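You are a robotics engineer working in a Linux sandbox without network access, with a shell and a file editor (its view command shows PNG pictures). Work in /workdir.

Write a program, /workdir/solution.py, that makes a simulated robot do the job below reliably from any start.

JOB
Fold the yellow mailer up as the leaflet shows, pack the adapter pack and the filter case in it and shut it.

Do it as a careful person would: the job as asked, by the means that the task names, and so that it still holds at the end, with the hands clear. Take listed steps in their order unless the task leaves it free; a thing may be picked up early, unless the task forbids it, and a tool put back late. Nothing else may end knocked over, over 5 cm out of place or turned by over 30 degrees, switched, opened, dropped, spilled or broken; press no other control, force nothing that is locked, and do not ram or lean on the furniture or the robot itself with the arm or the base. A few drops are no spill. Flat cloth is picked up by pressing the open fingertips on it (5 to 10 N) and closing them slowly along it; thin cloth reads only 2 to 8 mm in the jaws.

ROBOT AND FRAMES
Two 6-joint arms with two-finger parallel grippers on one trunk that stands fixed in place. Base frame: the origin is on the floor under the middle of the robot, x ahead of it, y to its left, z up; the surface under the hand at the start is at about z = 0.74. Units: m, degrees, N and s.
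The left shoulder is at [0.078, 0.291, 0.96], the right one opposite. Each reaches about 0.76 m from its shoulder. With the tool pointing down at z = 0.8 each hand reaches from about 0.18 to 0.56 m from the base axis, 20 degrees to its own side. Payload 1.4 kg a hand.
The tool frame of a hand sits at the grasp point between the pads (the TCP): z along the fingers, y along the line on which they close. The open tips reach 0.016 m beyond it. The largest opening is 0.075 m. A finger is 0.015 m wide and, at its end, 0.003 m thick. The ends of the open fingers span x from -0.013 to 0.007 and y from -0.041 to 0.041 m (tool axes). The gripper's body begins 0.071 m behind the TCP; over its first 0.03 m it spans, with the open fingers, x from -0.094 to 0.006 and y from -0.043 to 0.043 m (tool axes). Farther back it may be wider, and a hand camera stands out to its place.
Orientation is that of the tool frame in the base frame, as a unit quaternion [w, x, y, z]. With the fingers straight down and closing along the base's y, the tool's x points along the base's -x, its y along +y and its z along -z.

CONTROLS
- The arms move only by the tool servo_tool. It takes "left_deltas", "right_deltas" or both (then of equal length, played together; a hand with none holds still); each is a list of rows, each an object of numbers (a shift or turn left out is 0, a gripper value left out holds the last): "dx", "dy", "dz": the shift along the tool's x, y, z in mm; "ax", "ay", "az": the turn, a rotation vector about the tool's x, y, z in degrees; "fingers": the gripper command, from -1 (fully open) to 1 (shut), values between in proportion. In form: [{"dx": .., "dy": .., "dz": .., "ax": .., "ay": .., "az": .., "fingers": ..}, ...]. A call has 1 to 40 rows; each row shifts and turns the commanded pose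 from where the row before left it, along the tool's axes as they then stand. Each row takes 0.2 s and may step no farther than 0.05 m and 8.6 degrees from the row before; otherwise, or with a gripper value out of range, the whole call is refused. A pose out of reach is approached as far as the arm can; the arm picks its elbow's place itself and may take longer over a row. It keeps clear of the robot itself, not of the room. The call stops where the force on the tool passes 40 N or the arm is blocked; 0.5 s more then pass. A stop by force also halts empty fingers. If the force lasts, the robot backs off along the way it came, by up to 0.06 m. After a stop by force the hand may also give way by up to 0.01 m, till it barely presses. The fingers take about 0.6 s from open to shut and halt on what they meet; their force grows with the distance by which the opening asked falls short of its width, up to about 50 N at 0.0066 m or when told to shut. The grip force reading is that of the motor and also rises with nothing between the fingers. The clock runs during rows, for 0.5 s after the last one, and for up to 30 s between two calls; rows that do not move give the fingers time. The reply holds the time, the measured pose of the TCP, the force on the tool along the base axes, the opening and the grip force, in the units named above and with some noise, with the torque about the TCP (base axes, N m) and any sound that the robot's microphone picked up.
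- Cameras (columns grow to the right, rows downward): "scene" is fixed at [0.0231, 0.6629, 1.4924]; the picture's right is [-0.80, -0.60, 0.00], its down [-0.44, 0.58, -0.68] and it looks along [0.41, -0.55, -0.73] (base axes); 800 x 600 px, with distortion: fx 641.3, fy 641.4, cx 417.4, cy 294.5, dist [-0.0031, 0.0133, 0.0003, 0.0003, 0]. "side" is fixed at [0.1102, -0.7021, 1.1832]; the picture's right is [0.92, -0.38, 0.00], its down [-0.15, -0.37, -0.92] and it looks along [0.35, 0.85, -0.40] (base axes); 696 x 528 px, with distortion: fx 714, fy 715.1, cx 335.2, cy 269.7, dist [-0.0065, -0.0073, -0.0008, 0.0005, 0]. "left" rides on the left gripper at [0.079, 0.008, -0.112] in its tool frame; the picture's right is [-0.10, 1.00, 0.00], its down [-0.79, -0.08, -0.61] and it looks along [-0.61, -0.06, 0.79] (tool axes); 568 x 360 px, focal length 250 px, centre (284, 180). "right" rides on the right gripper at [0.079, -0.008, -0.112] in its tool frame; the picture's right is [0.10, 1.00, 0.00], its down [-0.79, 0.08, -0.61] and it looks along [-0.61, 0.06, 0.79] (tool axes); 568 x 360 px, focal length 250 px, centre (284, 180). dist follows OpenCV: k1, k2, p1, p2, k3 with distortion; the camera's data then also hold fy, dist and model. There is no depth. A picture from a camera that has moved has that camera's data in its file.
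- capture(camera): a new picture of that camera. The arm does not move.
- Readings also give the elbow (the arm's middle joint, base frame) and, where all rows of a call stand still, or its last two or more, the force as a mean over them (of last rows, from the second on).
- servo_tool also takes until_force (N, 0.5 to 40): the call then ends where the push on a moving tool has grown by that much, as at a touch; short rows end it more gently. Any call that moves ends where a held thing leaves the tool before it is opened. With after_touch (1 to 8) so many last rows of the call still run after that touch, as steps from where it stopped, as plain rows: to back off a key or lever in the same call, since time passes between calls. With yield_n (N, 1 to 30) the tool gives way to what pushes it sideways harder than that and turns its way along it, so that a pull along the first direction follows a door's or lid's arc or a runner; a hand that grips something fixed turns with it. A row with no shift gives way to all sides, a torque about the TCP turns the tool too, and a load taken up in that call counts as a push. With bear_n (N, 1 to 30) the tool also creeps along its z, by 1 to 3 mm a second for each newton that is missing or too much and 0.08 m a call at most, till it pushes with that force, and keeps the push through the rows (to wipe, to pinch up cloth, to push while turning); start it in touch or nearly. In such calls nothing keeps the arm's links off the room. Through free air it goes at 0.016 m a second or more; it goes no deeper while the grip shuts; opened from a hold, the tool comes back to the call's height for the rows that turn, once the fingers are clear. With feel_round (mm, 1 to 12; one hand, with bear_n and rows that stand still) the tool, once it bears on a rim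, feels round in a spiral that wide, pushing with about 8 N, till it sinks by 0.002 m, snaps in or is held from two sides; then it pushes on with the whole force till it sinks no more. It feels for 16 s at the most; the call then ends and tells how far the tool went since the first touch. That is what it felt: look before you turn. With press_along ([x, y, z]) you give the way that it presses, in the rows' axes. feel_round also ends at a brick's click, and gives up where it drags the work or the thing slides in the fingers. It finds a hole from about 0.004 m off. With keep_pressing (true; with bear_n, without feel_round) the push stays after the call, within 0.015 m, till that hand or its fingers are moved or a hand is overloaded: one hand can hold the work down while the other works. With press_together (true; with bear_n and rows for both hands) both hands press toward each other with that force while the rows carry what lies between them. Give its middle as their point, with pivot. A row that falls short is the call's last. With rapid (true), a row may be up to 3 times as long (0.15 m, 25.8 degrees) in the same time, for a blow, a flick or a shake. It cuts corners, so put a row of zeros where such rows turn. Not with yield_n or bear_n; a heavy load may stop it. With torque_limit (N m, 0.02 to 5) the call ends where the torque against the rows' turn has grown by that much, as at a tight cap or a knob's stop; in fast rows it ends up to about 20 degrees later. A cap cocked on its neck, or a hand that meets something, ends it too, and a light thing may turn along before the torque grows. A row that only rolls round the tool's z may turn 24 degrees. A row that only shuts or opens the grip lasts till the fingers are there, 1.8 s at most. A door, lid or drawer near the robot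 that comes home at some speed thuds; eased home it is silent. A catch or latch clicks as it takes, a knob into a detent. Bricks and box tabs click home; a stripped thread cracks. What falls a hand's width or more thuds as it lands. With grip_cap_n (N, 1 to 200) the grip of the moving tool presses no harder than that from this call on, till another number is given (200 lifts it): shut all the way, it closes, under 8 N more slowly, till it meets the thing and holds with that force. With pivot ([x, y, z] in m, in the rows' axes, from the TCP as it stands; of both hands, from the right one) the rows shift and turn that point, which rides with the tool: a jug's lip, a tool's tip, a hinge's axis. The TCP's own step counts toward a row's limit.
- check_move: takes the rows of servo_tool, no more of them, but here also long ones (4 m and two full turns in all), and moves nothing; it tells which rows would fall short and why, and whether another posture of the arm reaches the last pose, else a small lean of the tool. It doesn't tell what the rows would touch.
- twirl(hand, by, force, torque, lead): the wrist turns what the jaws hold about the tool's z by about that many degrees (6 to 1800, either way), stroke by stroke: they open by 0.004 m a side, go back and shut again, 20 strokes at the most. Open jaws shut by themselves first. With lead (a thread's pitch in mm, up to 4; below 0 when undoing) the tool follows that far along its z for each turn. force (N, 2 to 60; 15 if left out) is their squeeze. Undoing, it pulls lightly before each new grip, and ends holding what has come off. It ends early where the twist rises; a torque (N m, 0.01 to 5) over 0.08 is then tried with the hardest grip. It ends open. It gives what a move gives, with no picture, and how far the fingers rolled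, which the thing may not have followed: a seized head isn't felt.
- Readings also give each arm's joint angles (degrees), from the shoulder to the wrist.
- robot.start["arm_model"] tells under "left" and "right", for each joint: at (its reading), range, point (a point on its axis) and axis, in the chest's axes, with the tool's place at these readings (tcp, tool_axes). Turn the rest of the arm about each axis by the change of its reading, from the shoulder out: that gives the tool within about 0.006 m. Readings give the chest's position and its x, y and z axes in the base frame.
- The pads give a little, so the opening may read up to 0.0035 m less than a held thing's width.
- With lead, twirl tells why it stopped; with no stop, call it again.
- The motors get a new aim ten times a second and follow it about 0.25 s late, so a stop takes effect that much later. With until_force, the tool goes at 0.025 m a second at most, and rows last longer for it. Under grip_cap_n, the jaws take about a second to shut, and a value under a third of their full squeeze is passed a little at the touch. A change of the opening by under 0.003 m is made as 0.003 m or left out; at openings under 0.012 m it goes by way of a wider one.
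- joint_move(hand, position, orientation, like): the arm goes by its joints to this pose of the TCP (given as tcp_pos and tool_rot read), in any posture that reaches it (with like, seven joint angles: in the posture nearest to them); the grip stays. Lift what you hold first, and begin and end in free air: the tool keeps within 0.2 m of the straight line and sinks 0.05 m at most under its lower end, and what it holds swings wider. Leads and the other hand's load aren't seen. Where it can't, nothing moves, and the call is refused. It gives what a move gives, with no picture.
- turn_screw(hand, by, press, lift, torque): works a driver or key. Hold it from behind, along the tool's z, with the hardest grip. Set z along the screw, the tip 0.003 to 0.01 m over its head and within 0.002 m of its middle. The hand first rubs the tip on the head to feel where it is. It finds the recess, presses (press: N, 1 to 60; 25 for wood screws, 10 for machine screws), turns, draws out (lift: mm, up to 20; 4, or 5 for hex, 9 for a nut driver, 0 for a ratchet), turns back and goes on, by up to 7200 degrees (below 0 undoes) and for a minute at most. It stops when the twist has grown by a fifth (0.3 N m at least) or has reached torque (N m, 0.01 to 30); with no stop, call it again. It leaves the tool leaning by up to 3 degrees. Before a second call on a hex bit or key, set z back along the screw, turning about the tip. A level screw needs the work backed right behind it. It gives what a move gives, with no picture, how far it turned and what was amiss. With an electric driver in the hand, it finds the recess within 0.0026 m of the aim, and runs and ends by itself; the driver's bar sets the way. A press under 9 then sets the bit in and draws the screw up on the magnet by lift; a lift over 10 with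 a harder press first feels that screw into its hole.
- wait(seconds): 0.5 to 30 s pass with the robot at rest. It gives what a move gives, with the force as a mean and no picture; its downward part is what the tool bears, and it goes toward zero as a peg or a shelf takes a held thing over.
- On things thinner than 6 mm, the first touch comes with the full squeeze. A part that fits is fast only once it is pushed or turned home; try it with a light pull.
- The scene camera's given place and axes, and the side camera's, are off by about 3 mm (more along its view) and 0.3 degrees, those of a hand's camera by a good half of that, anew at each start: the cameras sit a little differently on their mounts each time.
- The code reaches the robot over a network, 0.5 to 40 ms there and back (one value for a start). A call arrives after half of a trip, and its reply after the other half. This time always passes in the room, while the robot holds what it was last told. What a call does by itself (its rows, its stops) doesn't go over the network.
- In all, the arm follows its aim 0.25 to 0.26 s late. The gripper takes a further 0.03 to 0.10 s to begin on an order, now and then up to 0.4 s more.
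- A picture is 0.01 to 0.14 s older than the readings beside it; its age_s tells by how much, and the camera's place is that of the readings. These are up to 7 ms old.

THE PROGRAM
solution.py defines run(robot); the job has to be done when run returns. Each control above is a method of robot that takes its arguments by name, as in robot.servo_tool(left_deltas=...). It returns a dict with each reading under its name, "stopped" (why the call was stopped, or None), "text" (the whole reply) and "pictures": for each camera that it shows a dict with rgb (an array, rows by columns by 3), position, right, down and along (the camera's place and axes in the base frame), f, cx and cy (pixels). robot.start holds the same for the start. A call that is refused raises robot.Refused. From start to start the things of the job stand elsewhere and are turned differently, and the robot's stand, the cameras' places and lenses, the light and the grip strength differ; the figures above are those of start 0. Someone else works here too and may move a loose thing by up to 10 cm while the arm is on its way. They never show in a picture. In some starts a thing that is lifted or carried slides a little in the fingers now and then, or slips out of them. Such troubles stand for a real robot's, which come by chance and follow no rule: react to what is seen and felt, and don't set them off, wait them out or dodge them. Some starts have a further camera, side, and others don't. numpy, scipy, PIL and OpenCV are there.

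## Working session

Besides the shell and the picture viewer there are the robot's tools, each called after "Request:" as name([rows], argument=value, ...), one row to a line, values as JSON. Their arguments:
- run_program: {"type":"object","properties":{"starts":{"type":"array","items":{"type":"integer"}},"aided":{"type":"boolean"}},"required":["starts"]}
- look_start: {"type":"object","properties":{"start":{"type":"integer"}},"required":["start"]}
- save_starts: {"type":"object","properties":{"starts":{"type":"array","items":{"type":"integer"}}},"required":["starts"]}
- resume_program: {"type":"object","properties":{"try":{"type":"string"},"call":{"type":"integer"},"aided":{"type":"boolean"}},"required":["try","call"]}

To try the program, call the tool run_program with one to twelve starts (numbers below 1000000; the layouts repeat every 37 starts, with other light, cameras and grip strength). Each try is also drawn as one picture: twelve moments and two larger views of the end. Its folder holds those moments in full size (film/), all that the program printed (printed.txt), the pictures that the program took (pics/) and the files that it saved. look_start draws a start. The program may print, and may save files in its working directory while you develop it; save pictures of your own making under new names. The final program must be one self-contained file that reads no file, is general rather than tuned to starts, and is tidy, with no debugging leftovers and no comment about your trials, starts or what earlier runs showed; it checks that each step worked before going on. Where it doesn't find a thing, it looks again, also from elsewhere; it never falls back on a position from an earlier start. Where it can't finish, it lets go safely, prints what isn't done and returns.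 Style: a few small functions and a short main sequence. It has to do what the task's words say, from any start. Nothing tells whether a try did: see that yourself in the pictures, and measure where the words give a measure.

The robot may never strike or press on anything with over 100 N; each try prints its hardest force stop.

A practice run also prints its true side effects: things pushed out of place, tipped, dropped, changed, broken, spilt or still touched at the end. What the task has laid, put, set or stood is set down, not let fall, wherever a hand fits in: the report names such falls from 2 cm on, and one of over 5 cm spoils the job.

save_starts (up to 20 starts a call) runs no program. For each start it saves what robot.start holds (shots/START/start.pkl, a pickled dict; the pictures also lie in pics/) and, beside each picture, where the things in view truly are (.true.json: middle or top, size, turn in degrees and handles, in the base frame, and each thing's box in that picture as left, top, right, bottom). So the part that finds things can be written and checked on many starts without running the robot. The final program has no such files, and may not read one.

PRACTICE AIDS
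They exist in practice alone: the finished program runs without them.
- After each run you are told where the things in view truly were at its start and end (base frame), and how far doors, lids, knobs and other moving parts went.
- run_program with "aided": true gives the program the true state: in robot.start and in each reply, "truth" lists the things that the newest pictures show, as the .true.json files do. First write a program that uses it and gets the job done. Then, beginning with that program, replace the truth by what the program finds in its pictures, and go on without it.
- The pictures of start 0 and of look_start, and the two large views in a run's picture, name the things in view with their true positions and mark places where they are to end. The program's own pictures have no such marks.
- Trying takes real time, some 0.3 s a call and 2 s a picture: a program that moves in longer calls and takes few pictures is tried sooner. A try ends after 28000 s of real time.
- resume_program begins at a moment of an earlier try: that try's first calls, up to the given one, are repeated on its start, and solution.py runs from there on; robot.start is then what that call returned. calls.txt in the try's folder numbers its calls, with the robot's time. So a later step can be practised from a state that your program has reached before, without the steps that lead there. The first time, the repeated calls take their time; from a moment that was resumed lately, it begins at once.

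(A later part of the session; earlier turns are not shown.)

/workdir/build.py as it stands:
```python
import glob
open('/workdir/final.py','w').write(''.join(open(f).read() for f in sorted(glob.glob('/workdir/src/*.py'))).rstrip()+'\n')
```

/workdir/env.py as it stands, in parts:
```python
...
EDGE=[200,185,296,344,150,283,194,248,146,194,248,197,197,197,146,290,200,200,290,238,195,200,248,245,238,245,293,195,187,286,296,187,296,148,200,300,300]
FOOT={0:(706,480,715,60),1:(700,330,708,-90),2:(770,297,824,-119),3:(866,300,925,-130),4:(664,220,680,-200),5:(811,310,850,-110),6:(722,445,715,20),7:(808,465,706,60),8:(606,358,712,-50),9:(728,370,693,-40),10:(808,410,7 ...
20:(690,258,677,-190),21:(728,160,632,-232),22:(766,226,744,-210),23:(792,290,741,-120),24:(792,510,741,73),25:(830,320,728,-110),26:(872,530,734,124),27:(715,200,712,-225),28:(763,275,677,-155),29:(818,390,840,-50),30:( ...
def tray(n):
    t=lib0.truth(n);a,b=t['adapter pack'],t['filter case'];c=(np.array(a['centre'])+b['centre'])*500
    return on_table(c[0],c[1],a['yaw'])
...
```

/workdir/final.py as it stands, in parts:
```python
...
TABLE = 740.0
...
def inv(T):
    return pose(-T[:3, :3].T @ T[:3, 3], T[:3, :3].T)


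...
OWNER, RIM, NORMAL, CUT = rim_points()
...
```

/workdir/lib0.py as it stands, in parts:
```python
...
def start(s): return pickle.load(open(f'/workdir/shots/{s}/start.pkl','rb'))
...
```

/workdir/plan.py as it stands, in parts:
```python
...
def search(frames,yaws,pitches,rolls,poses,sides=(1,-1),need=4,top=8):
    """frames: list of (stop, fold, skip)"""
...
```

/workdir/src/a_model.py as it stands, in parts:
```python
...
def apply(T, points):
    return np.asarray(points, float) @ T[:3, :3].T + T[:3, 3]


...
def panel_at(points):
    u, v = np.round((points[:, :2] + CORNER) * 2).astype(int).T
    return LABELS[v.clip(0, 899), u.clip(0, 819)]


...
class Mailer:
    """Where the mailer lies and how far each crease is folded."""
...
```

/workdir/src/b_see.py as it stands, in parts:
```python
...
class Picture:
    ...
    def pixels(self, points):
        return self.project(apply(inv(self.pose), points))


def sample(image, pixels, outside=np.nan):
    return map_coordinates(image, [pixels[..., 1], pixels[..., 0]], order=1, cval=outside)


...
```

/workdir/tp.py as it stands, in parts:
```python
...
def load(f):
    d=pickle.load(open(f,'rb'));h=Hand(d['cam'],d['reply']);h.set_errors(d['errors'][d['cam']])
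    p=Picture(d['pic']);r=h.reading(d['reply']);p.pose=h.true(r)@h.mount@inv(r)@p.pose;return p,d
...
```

Request:
run_program(starts=[4,3,14,25], aided=true)

```text
start 4: the program ran to its end; ended at 25 s after 19 calls; force stops 0; side effects: none; picture: runs/070_start4/film.png
truly, at the start (base frame, m): yellow mailer middle [0.317, 0.136, 0.741], turned -151.0 degrees; adapter pack middle [0.286, -0.217, 0.753], turned 14.0 degrees; yellow mailer inside top [0.319, 0.133, 0.743], turned -151.0 degrees; filter case middle [0.308, -0.305, 0.752], turned 14.0 degrees; goods tray middle [0.297, -0.261, 0.746], turned 14.0 degrees; yellow mailer right lid wing middle [0.316, -0.064, 0.741], turned to 0.0 degrees (shut 90.0, open 0.0); yellow mailer tuck flap middle [0.442, -0.085, 0.741], turned to -0.0 degrees (shut 90.0, open 0.0); yellow mailer back wall middle [0.36, 0.06, 0.741], turned to -0.0 degrees (shut 90.0, open 0.0); yellow mailer lid middle [0.402, -0.014, 0.741], turned to -0.0 degrees (shut 90.0, open 0.0); yellow mailer front wall middle [0.275, 0.212, 0.741], turned to 0.0 degrees (shut 90.0, open 0.0); yellow mailer right outer wall middle [0.214, 0.078, 0.741], turned to -0.0 degrees (shut 90.0, open 0.0); yellow mailer right back ear middle [0.264, 0.007, 0.741], turned to 0.0 degrees (shut 90.0, open 0.0); yellow mailer left outer wall middle [0.421, 0.194, 0.741], turned to -0.0 degrees (shut 90.0, open 0.0); yellow mailer right wall top middle [0.184, 0.061, 0.741], turned to 0.0 degrees (shut 90.0, open 0.0); yellow mailer right front ear middle [0.179, 0.157, 0.741], turned to -0.0 degrees (shut 90.0, open 0.0); yellow mailer left back ear middle [0.455, 0.115, 0.741], turned to 0.0 degrees (shut 90.0, open 0.0)
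truly, at the end (base frame, m): yellow mailer middle [0.321, 0.166, 0.742], turned -148.0 degrees; adapter pack middle [0.286, -0.217, 0.753], turned 14.0 degrees; yellow mailer inside top [0.323, 0.163, 0.743], turned -148.0 degrees; filter case middle [0.308, -0.305, 0.752], turned 14.0 degrees; yellow mailer front wall middle [0.275, 0.239, 0.742], turned to 0.2 degrees (shut 90.0, open 0.0); yellow mailer back wall middle [0.367, 0.092, 0.741], turned to 0.0 degrees (shut 90.0, open 0.0); yellow mailer left outer wall middle [0.422, 0.229, 0.742], turned to 0.1 degrees (shut 90.0, open 0.0); yellow mailer right outer wall middle [0.22, 0.103, 0.742], turned to 0.0 degrees (shut 90.0, open 0.0); yellow mailer left front ear middle [0.369, 0.297, 0.742], turned to 0.0 degrees (shut 90.0, open 0.0); yellow mailer right front ear middle [0.183, 0.18, 0.742], turned to 0.1 degrees (shut 90.0, open 0.0); yellow mailer left back ear middle [0.46, 0.152, 0.742], turned to 0.0 degrees (shut 90.0, open 0.0); yellow mailer right back ear middle [0.274, 0.035, 0.742], turned to 0.0 degrees (shut 90.0, open 0.0); yellow mailer left wall top middle [0.451, 0.247, 0.742], turned to -0.0 degrees (shut 90.0, open 0.0); yellow mailer right wall top middle [0.192, 0.085, 0.742], turned to -0.0 degrees (shut 90.0, open 0.0); yellow mailer lid middle [0.413, 0.02, 0.742], turned to 0.0 degrees (shut 90.0, open 0.0); yellow mailer left inner wall middle [0.479, 0.265, 0.742], turned to -0.0 degrees (shut 90.0, open 0.0)
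truly, parts that move: yellow mailer right lid wing turns from 90 (shut) to 0 (open) degrees: 0 at the start, 0 to 0 on the way, 0 at the end; yellow mailer tuck flap turns from 90 (shut) to 0 (open) degrees: -0 at the start, -0 to -0 on the way, -0 at the end; yellow mailer back wall turns from 90 (shut) to 0 (open) degrees: -0 at the start, -0 to -0 on the way, 0 at the end; yellow mailer lid turns from 90 (shut) to 0 (open) degrees: -0 at the start, -0 to -0 on the way, 0 at the end; yellow mailer front wall turns from 90 (shut) to 0 (open) degrees: 0 at the start, 0 to 0.2 on the way, 0.2 at the end; yellow mailer right outer wall turns from 90 (shut) to 0 (open) degrees: -0 at the start, -0 to 0.1 on the way, 0 at the end; yellow mailer right back ear turns from 90 (shut) to 0 (open) degrees: 0 at the start, 0 to 0 on the way, 0 at the end; yellow mailer left outer wall turns from 90 (shut) to 0 (open) degrees: -0 at the start, -0 to 0.1 on the way, 0.1 at the end
  solved 1.7 [5] [315.5 134.9 -60.8] [317. 136. -61.]
[317. 136. -61.]
turn 30.0 [318. 136. -59.]
y+40 [321. 165. -58.] [319.7 171.    2.8 -38.4]
76.19176125526428 642.8015305995941

start 3: the program ran to its end; ended at 24 s after 19 calls; force stops 0; side effects: none; picture: runs/070_start3/film.png
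truly, at the start (base frame, m): yellow mailer middle [0.515, 0.279, 0.741], turned -90.0 degrees; adapter pack middle [0.462, -0.115, 0.753], turned 92.0 degrees; yellow mailer inside top [0.519, 0.279, 0.743], turned -90.0 degrees; filter case middle [0.552, -0.112, 0.752], turned 92.0 degrees; yellow mailer left front ear middle [0.429, 0.389, 0.741], turned to -0.0 degrees (shut 90.0, open 0.0); yellow mailer left inner wall middle [0.514, 0.465, 0.741], turned to 0.0 degrees (shut 90.0, open 0.0); yellow mailer left wall top middle [0.514, 0.432, 0.741], turned to 0.0 degrees (shut 90.0, open 0.0); yellow mailer left outer wall middle [0.514, 0.398, 0.741], turned to -0.0 degrees (shut 90.0, open 0.0); yellow mailer front wall middle [0.428, 0.279, 0.741], turned to 0.0 degrees (shut 90.0, open 0.0); goods tray middle [0.507, -0.113, 0.746], turned 92.0 degrees; yellow mailer left back ear middle [0.6, 0.389, 0.741], turned to 0.0 degrees (shut 90.0, open 0.0)
truly, at the end (base frame, m): yellow mailer middle [0.511, 0.31, 0.741], turned -91.0 degrees; adapter pack middle [0.462, -0.115, 0.753], turned 92.0 degrees; yellow mailer inside top [0.515, 0.31, 0.743], turned -91.0 degrees; filter case middle [0.552, -0.112, 0.752], turned 92.0 degrees; yellow mailer back wall middle [0.598, 0.309, 0.742], turned to 0.0 degrees (shut 90.0, open 0.0); yellow mailer front wall middle [0.424, 0.311, 0.742], turned to 0.1 degrees (shut 90.0, open 0.0); yellow mailer left outer wall middle [0.513, 0.429, 0.742], turned to 0.0 degrees (shut 90.0, open 0.0); yellow mailer right outer wall middle [0.51, 0.191, 0.742], turned to 0.0 degrees (shut 90.0, open 0.0); yellow mailer left back ear middle [0.598, 0.419, 0.742], turned to 0.0 degrees (shut 90.0, open 0.0); yellow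 mailer left front ear middle [0.427, 0.421, 0.742], turned to 0.0 degrees (shut 90.0, open 0.0); yellow mailer right back ear middle [0.595, 0.199, 0.742], turned to 0.0 degrees (shut 90.0, open 0.0); yellow mailer left wall top middle [0.513, 0.463, 0.742], turned to 0.0 degrees (shut 90.0, open 0.0); yellow mailer right front ear middle [0.424, 0.201, 0.742], turned to 0.0 degrees (shut 90.0, open 0.0); yellow mailer right wall top middle [0.509, 0.157, 0.742], turned to 0.0 degrees (shut 90.0, open 0.0); yellow mailer lid middle [0.683, 0.308, 0.742], turned to -0.1 degrees (shut 90.0, open 0.0); yellow mailer left inner wall middle [0.513, 0.496, 0.742], turned to -0.0 degrees (shut 90.0, open 0.0)
truly, parts that move: yellow mailer left front ear turns from 90 (shut) to 0 (open) degrees: -0 at the start, -0 to -0 on the way, 0 at the end; yellow mailer left inner wall turns from 90 (shut) to 0 (open) degrees: 0 at the start, 0 to 0 on the way, -0 at the end; yellow mailer left wall top turns from 90 (shut) to 0 (open) degrees: 0 at the start, 0 to 0 on the way, 0 at the end; yellow mailer left outer wall turns from 90 (shut) to 0 (open) degrees: -0 at the start, -0 to -0 on the way, 0 at the end; yellow mailer front wall turns from 90 (shut) to 0 (open) degrees: 0 at the start, 0 to 0.1 on the way, 0.1 at the end; yellow mailer left back ear turns from 90 (shut) to 0 (open) degrees: 0 at the start, 0 to 0 on the way, 0 at the end; yellow mailer right front ear turns from 90 (shut) to 0 (open) degrees: -0 at the start, -0 to -0 on the way, 0 at the end; yellow mailer back wall turns from 90 (shut) to 0 (open) degrees: -0 at the start, -0 to -0 on the way, 0 at the end
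  solved 2.4 [5] [499.1 284.4   0.6] [515. 279.   0.]
[515. 279.   0.]
turn 9.0 [514. 279.   0.]
y+40 [511. 310.  -1.] [499.1 324.3   2.    2.8]
74.08377838134766 647.1531126499176

start 14: the program ran to its end; ended at 24 s after 19 calls; force stops 0; side effects: none; picture: runs/070_start14/film.png
truly, at the start (base frame, m): yellow mailer middle [0.306, 0.061, 0.741], turned -64.0 degrees; adapter pack middle [0.251, -0.255, 0.753], turned 80.0 degrees; yellow mailer inside top [0.31, 0.063, 0.743], turned -64.0 degrees; filter case middle [0.34, -0.271, 0.752], turned 80.0 degrees; goods tray middle [0.295, -0.263, 0.746], turned 80.0 degrees; yellow mailer front wall middle [0.228, 0.023, 0.741], turned to 0.0 degrees (shut 90.0, open 0.0); yellow mailer left front ear middle [0.181, 0.122, 0.741], turned to -0.0 degrees (shut 90.0, open 0.0); yellow mailer left outer wall middle [0.254, 0.168, 0.741], turned to -0.0 degrees (shut 90.0, open 0.0); yellow mailer back wall middle [0.384, 0.099, 0.741], turned to -0.0 degrees (shut 90.0, open 0.0); yellow mailer right front ear middle [0.278, -0.075, 0.741], turned to -0.0 degrees (shut 90.0, open 0.0); yellow mailer left wall top middle [0.239, 0.198, 0.741], turned to 0.0 degrees (shut 90.0, open 0.0); yellow mailer right outer wall middle [0.359, -0.046, 0.741], turned to -0.0 degrees (shut 90.0, open 0.0); yellow mailer left back ear middle [0.334, 0.197, 0.741], turned to 0.0 degrees (shut 90.0, open 0.0); yellow mailer right inner wall middle [0.388, -0.106, 0.741], turned to 0.0 degrees (shut 90.0, open 0.0); yellow mailer left inner wall middle [0.224, 0.228, 0.741], turned to 0.0 degrees (shut 90.0, open 0.0); yellow mailer right wall top middle [0.374, -0.076, 0.741], turned to 0.0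 degrees (shut 90.0, open 0.0)
truly, at the end (base frame, m): yellow mailer middle [0.313, 0.085, 0.742], turned -65.0 degrees; adapter pack middle [0.251, -0.255, 0.753], turned 80.0 degrees; yellow mailer inside top [0.316, 0.087, 0.743], turned -65.0 degrees; filter case middle [0.34, -0.271, 0.752], turned 80.0 degrees; yellow mailer back wall middle [0.392, 0.121, 0.742], turned to 0.0 degrees (shut 90.0, open 0.0); yellow mailer front wall middle [0.234, 0.049, 0.742], turned to 0.1 degrees (shut 90.0, open 0.0); yellow mailer left outer wall middle [0.263, 0.193, 0.742], turned to 0.0 degrees (shut 90.0, open 0.0); yellow mailer left back ear middle [0.344, 0.221, 0.742], turned to 0.0 degrees (shut 90.0, open 0.0); yellow mailer left front ear middle [0.189, 0.149, 0.742], turned to 0.0 degrees (shut 90.0, open 0.0); yellow mailer right outer wall middle [0.362, -0.023, 0.742], turned to 0.1 degrees (shut 90.0, open 0.0); yellow mailer left wall top middle [0.249, 0.224, 0.742], turned to -0.0 degrees (shut 90.0, open 0.0); yellow mailer right back ear middle [0.436, 0.021, 0.742], turned to 0.0 degrees (shut 90.0, open 0.0); yellow mailer right front ear middle [0.281, -0.051, 0.742], turned to 0.0 degrees (shut 90.0, open 0.0); yellow mailer right wall top middle [0.376, -0.054, 0.742], turned to 0.0 degrees (shut 90.0, open 0.0); yellow mailer lid middle [0.469, 0.157, 0.742], turned to -0.0 degrees (shut 90.0, open 0.0); yellow mailer left inner wall middle [0.235, 0.254, 0.742], turned to -0.0 degrees (shut 90.0, open 0.0)
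truly, parts that move: yellow mailer front wall turns from 90 (shut) to 0 (open) degrees: 0 at the start, 0 to 0.1 on the way, 0.1 at the end; yellow mailer left front ear turns from 90 (shut) to 0 (open) degrees: -0 at the start, -0 to -0 on the way, 0 at the end; yellow mailer left outer wall turns from 90 (shut) to 0 (open) degrees: -0 at the start, -0 to 0.1 on the way, 0 at the end; yellow mailer back wall turns from 90 (shut) to 0 (open) degrees: -0 at the start, -0 to -0 on the way, 0 at the end; yellow mailer right front ear turns from 90 (shut) to 0 (open) degrees: -0 at the start, -0 to -0 on the way, 0 at the end; yellow mailer left wall top turns from 90 (shut) to 0 (open) degrees: 0 at the start, 0 to 0 on the way, -0 at the end; yellow mailer right outer wall turns from 90 (shut) to 0 (open) degrees: -0 at the start, -0 to 0.1 on the way, 0.1 at the end; yellow mailer left back ear turns from 90 (shut) to 0 (open) degrees: 0 at the start, 0 to 0 on the way, 0 at the end
  solved 2.3 [5] [298.1  55.4  25.7] [306.  61.  26.]
[306.  61.  26.]
turn -16.0 [306.  61.  25.]
y+40 [313.  83.  25.] [302.   85.9   3.2 -53.7]
75.32421326637268 644.7155382633209

start 25: the program ran to its end; ended at 25 s after 19 calls; force stops 0; side effects: none; picture: runs/070_start25/film.png
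truly, at the start (base frame, m): yellow mailer middle [0.4, 0.303, 0.741], turned 140.0 degrees; adapter pack middle [0.432, -0.092, 0.753], turned -56.0 degrees; yellow mailer inside top [0.397, 0.3, 0.743], turned 140.0 degrees; filter case middle [0.358, -0.142, 0.752], turned -56.0 degrees; yellow mailer right outer wall middle [0.309, 0.38, 0.741], turned to -0.0 degrees (shut 90.0, open 0.0); yellow mailer front wall middle [0.456, 0.369, 0.741], turned to 0.0 degrees (shut 90.0, open 0.0); yellow mailer back wall middle [0.343, 0.236, 0.741], turned to -0.0 degrees (shut 90.0, open 0.0); yellow mailer right front ear middle [0.372, 0.439, 0.741], turned to -0.0 degrees (shut 90.0, open 0.0); yellow mailer right wall top middle [0.283, 0.402, 0.741], turned to 0.0 degrees (shut 90.0, open 0.0); yellow mailer right back ear middle [0.261, 0.309, 0.741], turned to 0.0 degrees (shut 90.0, open 0.0); yellow mailer right inner wall middle [0.258, 0.423, 0.741], turned to 0.0 degrees (shut 90.0, open 0.0); yellow mailer left outer wall middle [0.49, 0.226, 0.741], turned to -0.0 degrees (shut 90.0, open 0.0); yellow mailer left front ear middle [0.539, 0.297, 0.741], turned to -0.0 degrees (shut 90.0, open 0.0); yellow mailer left back ear middle [0.428, 0.166, 0.741], turned to 0.0 degrees (shut 90.0, open 0.0); yellow mailer lid middle [0.288, 0.171, 0.741], turned to -0.0 degrees (shut 90.0, open 0.0); yellow mailer right lid wing middle [0.212, 0.235, 0.741], turned to 0.0 degrees (shut 90.0, open 0.0)
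truly, at the end (base frame, m): yellow mailer middle [0.402, 0.337, 0.742], turned 143.0 degrees; adapter pack middle [0.432, -0.092, 0.753], turned -56.0 degrees; yellow mailer inside top [0.4, 0.334, 0.743], turned 143.0 degrees; filter case middle [0.358, -0.142, 0.752], turned -56.0 degrees; yellow mailer front wall middle [0.454, 0.406, 0.742], turned to 0.1 degrees (shut 90.0, open 0.0); yellow mailer back wall middle [0.35, 0.267, 0.742], turned to -0.0 degrees (shut 90.0, open 0.0); yellow mailer right outer wall middle [0.307, 0.408, 0.742], turned to 0.0 degrees (shut 90.0, open 0.0); yellow mailer left outer wall middle [0.497, 0.265, 0.742], turned to 0.0 degrees (shut 90.0, open 0.0); yellow mailer right front ear middle [0.366, 0.471, 0.742], turned to 0.0 degrees (shut 90.0, open 0.0); yellow mailer right back ear middle [0.263, 0.334, 0.742], turned to 0.0 degrees (shut 90.0, open 0.0); yellow mailer left front ear middle [0.542, 0.339, 0.742], turned to 0.0 degrees (shut 90.0, open 0.0); yellow mailer left back ear middle [0.439, 0.202, 0.742], turned to 0.0 degrees (shut 90.0, open 0.0); yellow mailer right wall top middle [0.28, 0.429, 0.742], turned to 0.0 degrees (shut 90.0, open 0.0); yellow mailer left wall top middle [0.524, 0.245, 0.742], turned to -0.0 degrees (shut 90.0, open 0.0); yellow mailer lid middle [0.299, 0.199, 0.742], turned to -0.0 degrees (shut 90.0, open 0.0); yellow mailer right inner wall middle [0.253, 0.449, 0.742], turned to 0.0 degrees (shut 90.0, open 0.0)
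truly, parts that move: yellow mailer right outer wall turns from 90 (shut) to 0 (open) degrees: -0 at the start, -0 to 0.1 on the way, 0 at the end; yellow mailer front wall turns from 90 (shut) to 0 (open) degrees: 0 at the start, 0 to 0.1 on the way, 0.1 at the end; yellow mailer back wall turns from 90 (shut) to 0 (open) degrees: -0 at the start, -0 to -0 on the way, -0 at the end; yellow mailer right front ear turns from 90 (shut) to 0 (open) degrees: -0 at the start, -0 to -0 on the way, 0 at the end; yellow mailer right wall top turns from 90 (shut) to 0 (open) degrees: 0 at the start, 0 to 0 on the way, 0 at the end; yellow mailer right back ear turns from 90 (shut) to 0 (open) degrees: 0 at the start, 0 to 0 on the way, 0 at the end; yellow mailer right inner wall turns from 90 (shut) to 0 (open) degrees: 0 at the start, 0 to 0 on the way, 0 at the end; yellow mailer left outer wall turns from 90 (shut) to 0 (open) degrees: -0 at the start, -0 to 0.1 on the way, 0 at the end
  solved 2.9 [5] [ 389.8  303.2 -130.4] [ 400.  303. -130.]
[ 400.  303. -130.]
turn 30.0 [ 400.  304. -129.]
y+40 [ 402.  337. -127.] [391.6 344.5   2.4 -39.7]
75.77565097808838 644.809032201767
```

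```bash
cd /workdir; cat > src/e_place.py <<'E'
# ---------------------------------------------------------------- room on the table

class Table:
    """Where the table ends in front, and how far each place on it is from the things that stand there."""
    STEP, SHAPE, CORNER = 5, (180, 240), np.array([100, -500])

    def __init__(self, pictures, mailer):
        cells = np.dstack([*np.indices(self.SHAPE), np.zeros(self.SHAPE)]) * self.STEP + (*self.CORNER, TABLE)
        blank = np.uint8(panel_at(apply(inv(mailer.frame), cells.reshape(-1, 3))) >= 0).reshape(self.SHAPE)
        under, near = (cv2.dilate(blank, np.ones((size, size))) > 0 for size in (5, 21))
        votes = np.zeros(self.SHAPE)
        for picture in pictures:
            pixel = picture.pixels(cells)
            colour = np.log(np.stack([sample(c, pixel) for c in cv2.split(picture.rgb)], -1) + 5)
            seen = sample(picture.unhidden, pixel, 0) > 0.99
            colour -= np.median(colour[seen & near & ~under], 0)
            bare = (np.ptp(colour, axis=-1) < 0.09) & (colour.mean(-1) > -0.6) & (colour.mean(-1) < 0.3)
            votes += seen * np.where(bare, 1, -0.9)
        self.votes = votes
        middle = self.cell(mailer.frame[:3, 3])[1]
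        rows = ((votes > 0) & ~under)[:, middle - 50:middle + 50].sum(1) > 12
        self.edge = self.CORNER[0] + self.STEP * np.argmax(np.convolve(rows, np.ones(4), 'valid') == 4)
        taken = np.uint8((votes < 0) & ~under & (cells[..., 0] > self.edge + 25))
        taken = cv2.morphologyEx(taken, cv2.MORPH_OPEN, np.ones((5, 5)))
        self.distance = cv2.distanceTransform(1 - taken, cv2.DIST_L2, 5) * self.STEP

    def cell(self, points):
        return tuple(np.round((points[..., :2] - self.CORNER) / self.STEP).astype(int).clip(0, np.array(self.SHAPE) - 1).T)


E
python build.py; cat > t_map.py <<'E'
from tp import *
import env,sys
ims=[]
for f in sorted(glob.glob(sys.argv[1])):
    n=int(re.search(r'start(\d+)',f)[1])%37
    frame,D=pickle.load(open(f,'rb'));P=[]
    for d,T in D: p=Picture(d);p.pose=T;P.append(p)
    t=Table(P,Mailer(frame));print(n,t.edge,env.EDGE[n])
    im=np.dstack([np.clip(128+t.votes*25,0,255)]*3).astype(np.uint8);im[t.distance==0,2]=255;im[(t.edge-100)//5]=(0,255,0)
    im[t.cell(apply(frame,RIM))]=(0,200,255);im[t.cell(apply(env.tray(n),np.array([(x,y,0) for x in(-60,60) for y in range(-100,100,5)])))]=(255,0,0)
    a,b=np.reshape(env.FOOT[n],(2,2));im[t.cell(np.linspace(a,b,50))]=(255,0,0)
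    ims.append(cv2.resize(im[::-1,::-1],None,fx=2,fy=2,interpolation=cv2.INTER_NEAREST))
ims+=[0*ims[0]]*(-len(ims)%4)
cv2.imwrite('v/a.png',np.vstack([np.hstack(ims[i:i+4]) for i in range(0,len(ims),4)]))
E
python t_map.py 'runs/070*/cal.pkl'; cat runs/070_start25/calls.txt | cut -c1-150 | head -22; ls -la --time-style=full-iso runs/070_start25/ | awk '{print $7,$9}' | cut -c1-40
```

```text
14 170 146
25 390 245
3 330 344
4 145 150
1 1.5 s servo_tool
2 1.5 s capture
3 1.7 s capture
4 4.9 s servo_tool
5 7.1 s servo_tool
6 7.1 s capture
7 9.1 s servo_tool
8 9.1 s capture
9 11.4 s servo_tool
10 11.4 s capture
11 13.6 s servo_tool
12 13.6 s capture
13 16.1 s servo_tool
14 16.1 s capture
15 19.2 s servo_tool
16 20.3 s servo_tool
17 21.8 s servo_tool
18 23.8 s servo_tool
19 24.7 s servo_tool
 
00:18:55.408417327 .
00:17:26.148421335 ..
00:18:13.568419206 cal.pkl
00:00:00.000000000 calls.txt
00:18:55.400417327 film
00:00:00.000000000 film.png
00:18:40.580951840 log.txt
00:17:30.597454748 pic002.pkl
00:17:33.216421018 pic003.pkl
00:17:47.419371666 pic006.pkl
00:17:53.203064854 pic008.pkl
00:17:59.254549888 pic010.pkl
00:18:06.718794786 pic012.pkl
00:18:12.830285659 pic014.pkl
00:18:12.816289092 pics
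00:18:40.580951840 printed.txt
00:17:23.843744151 solution.py
```

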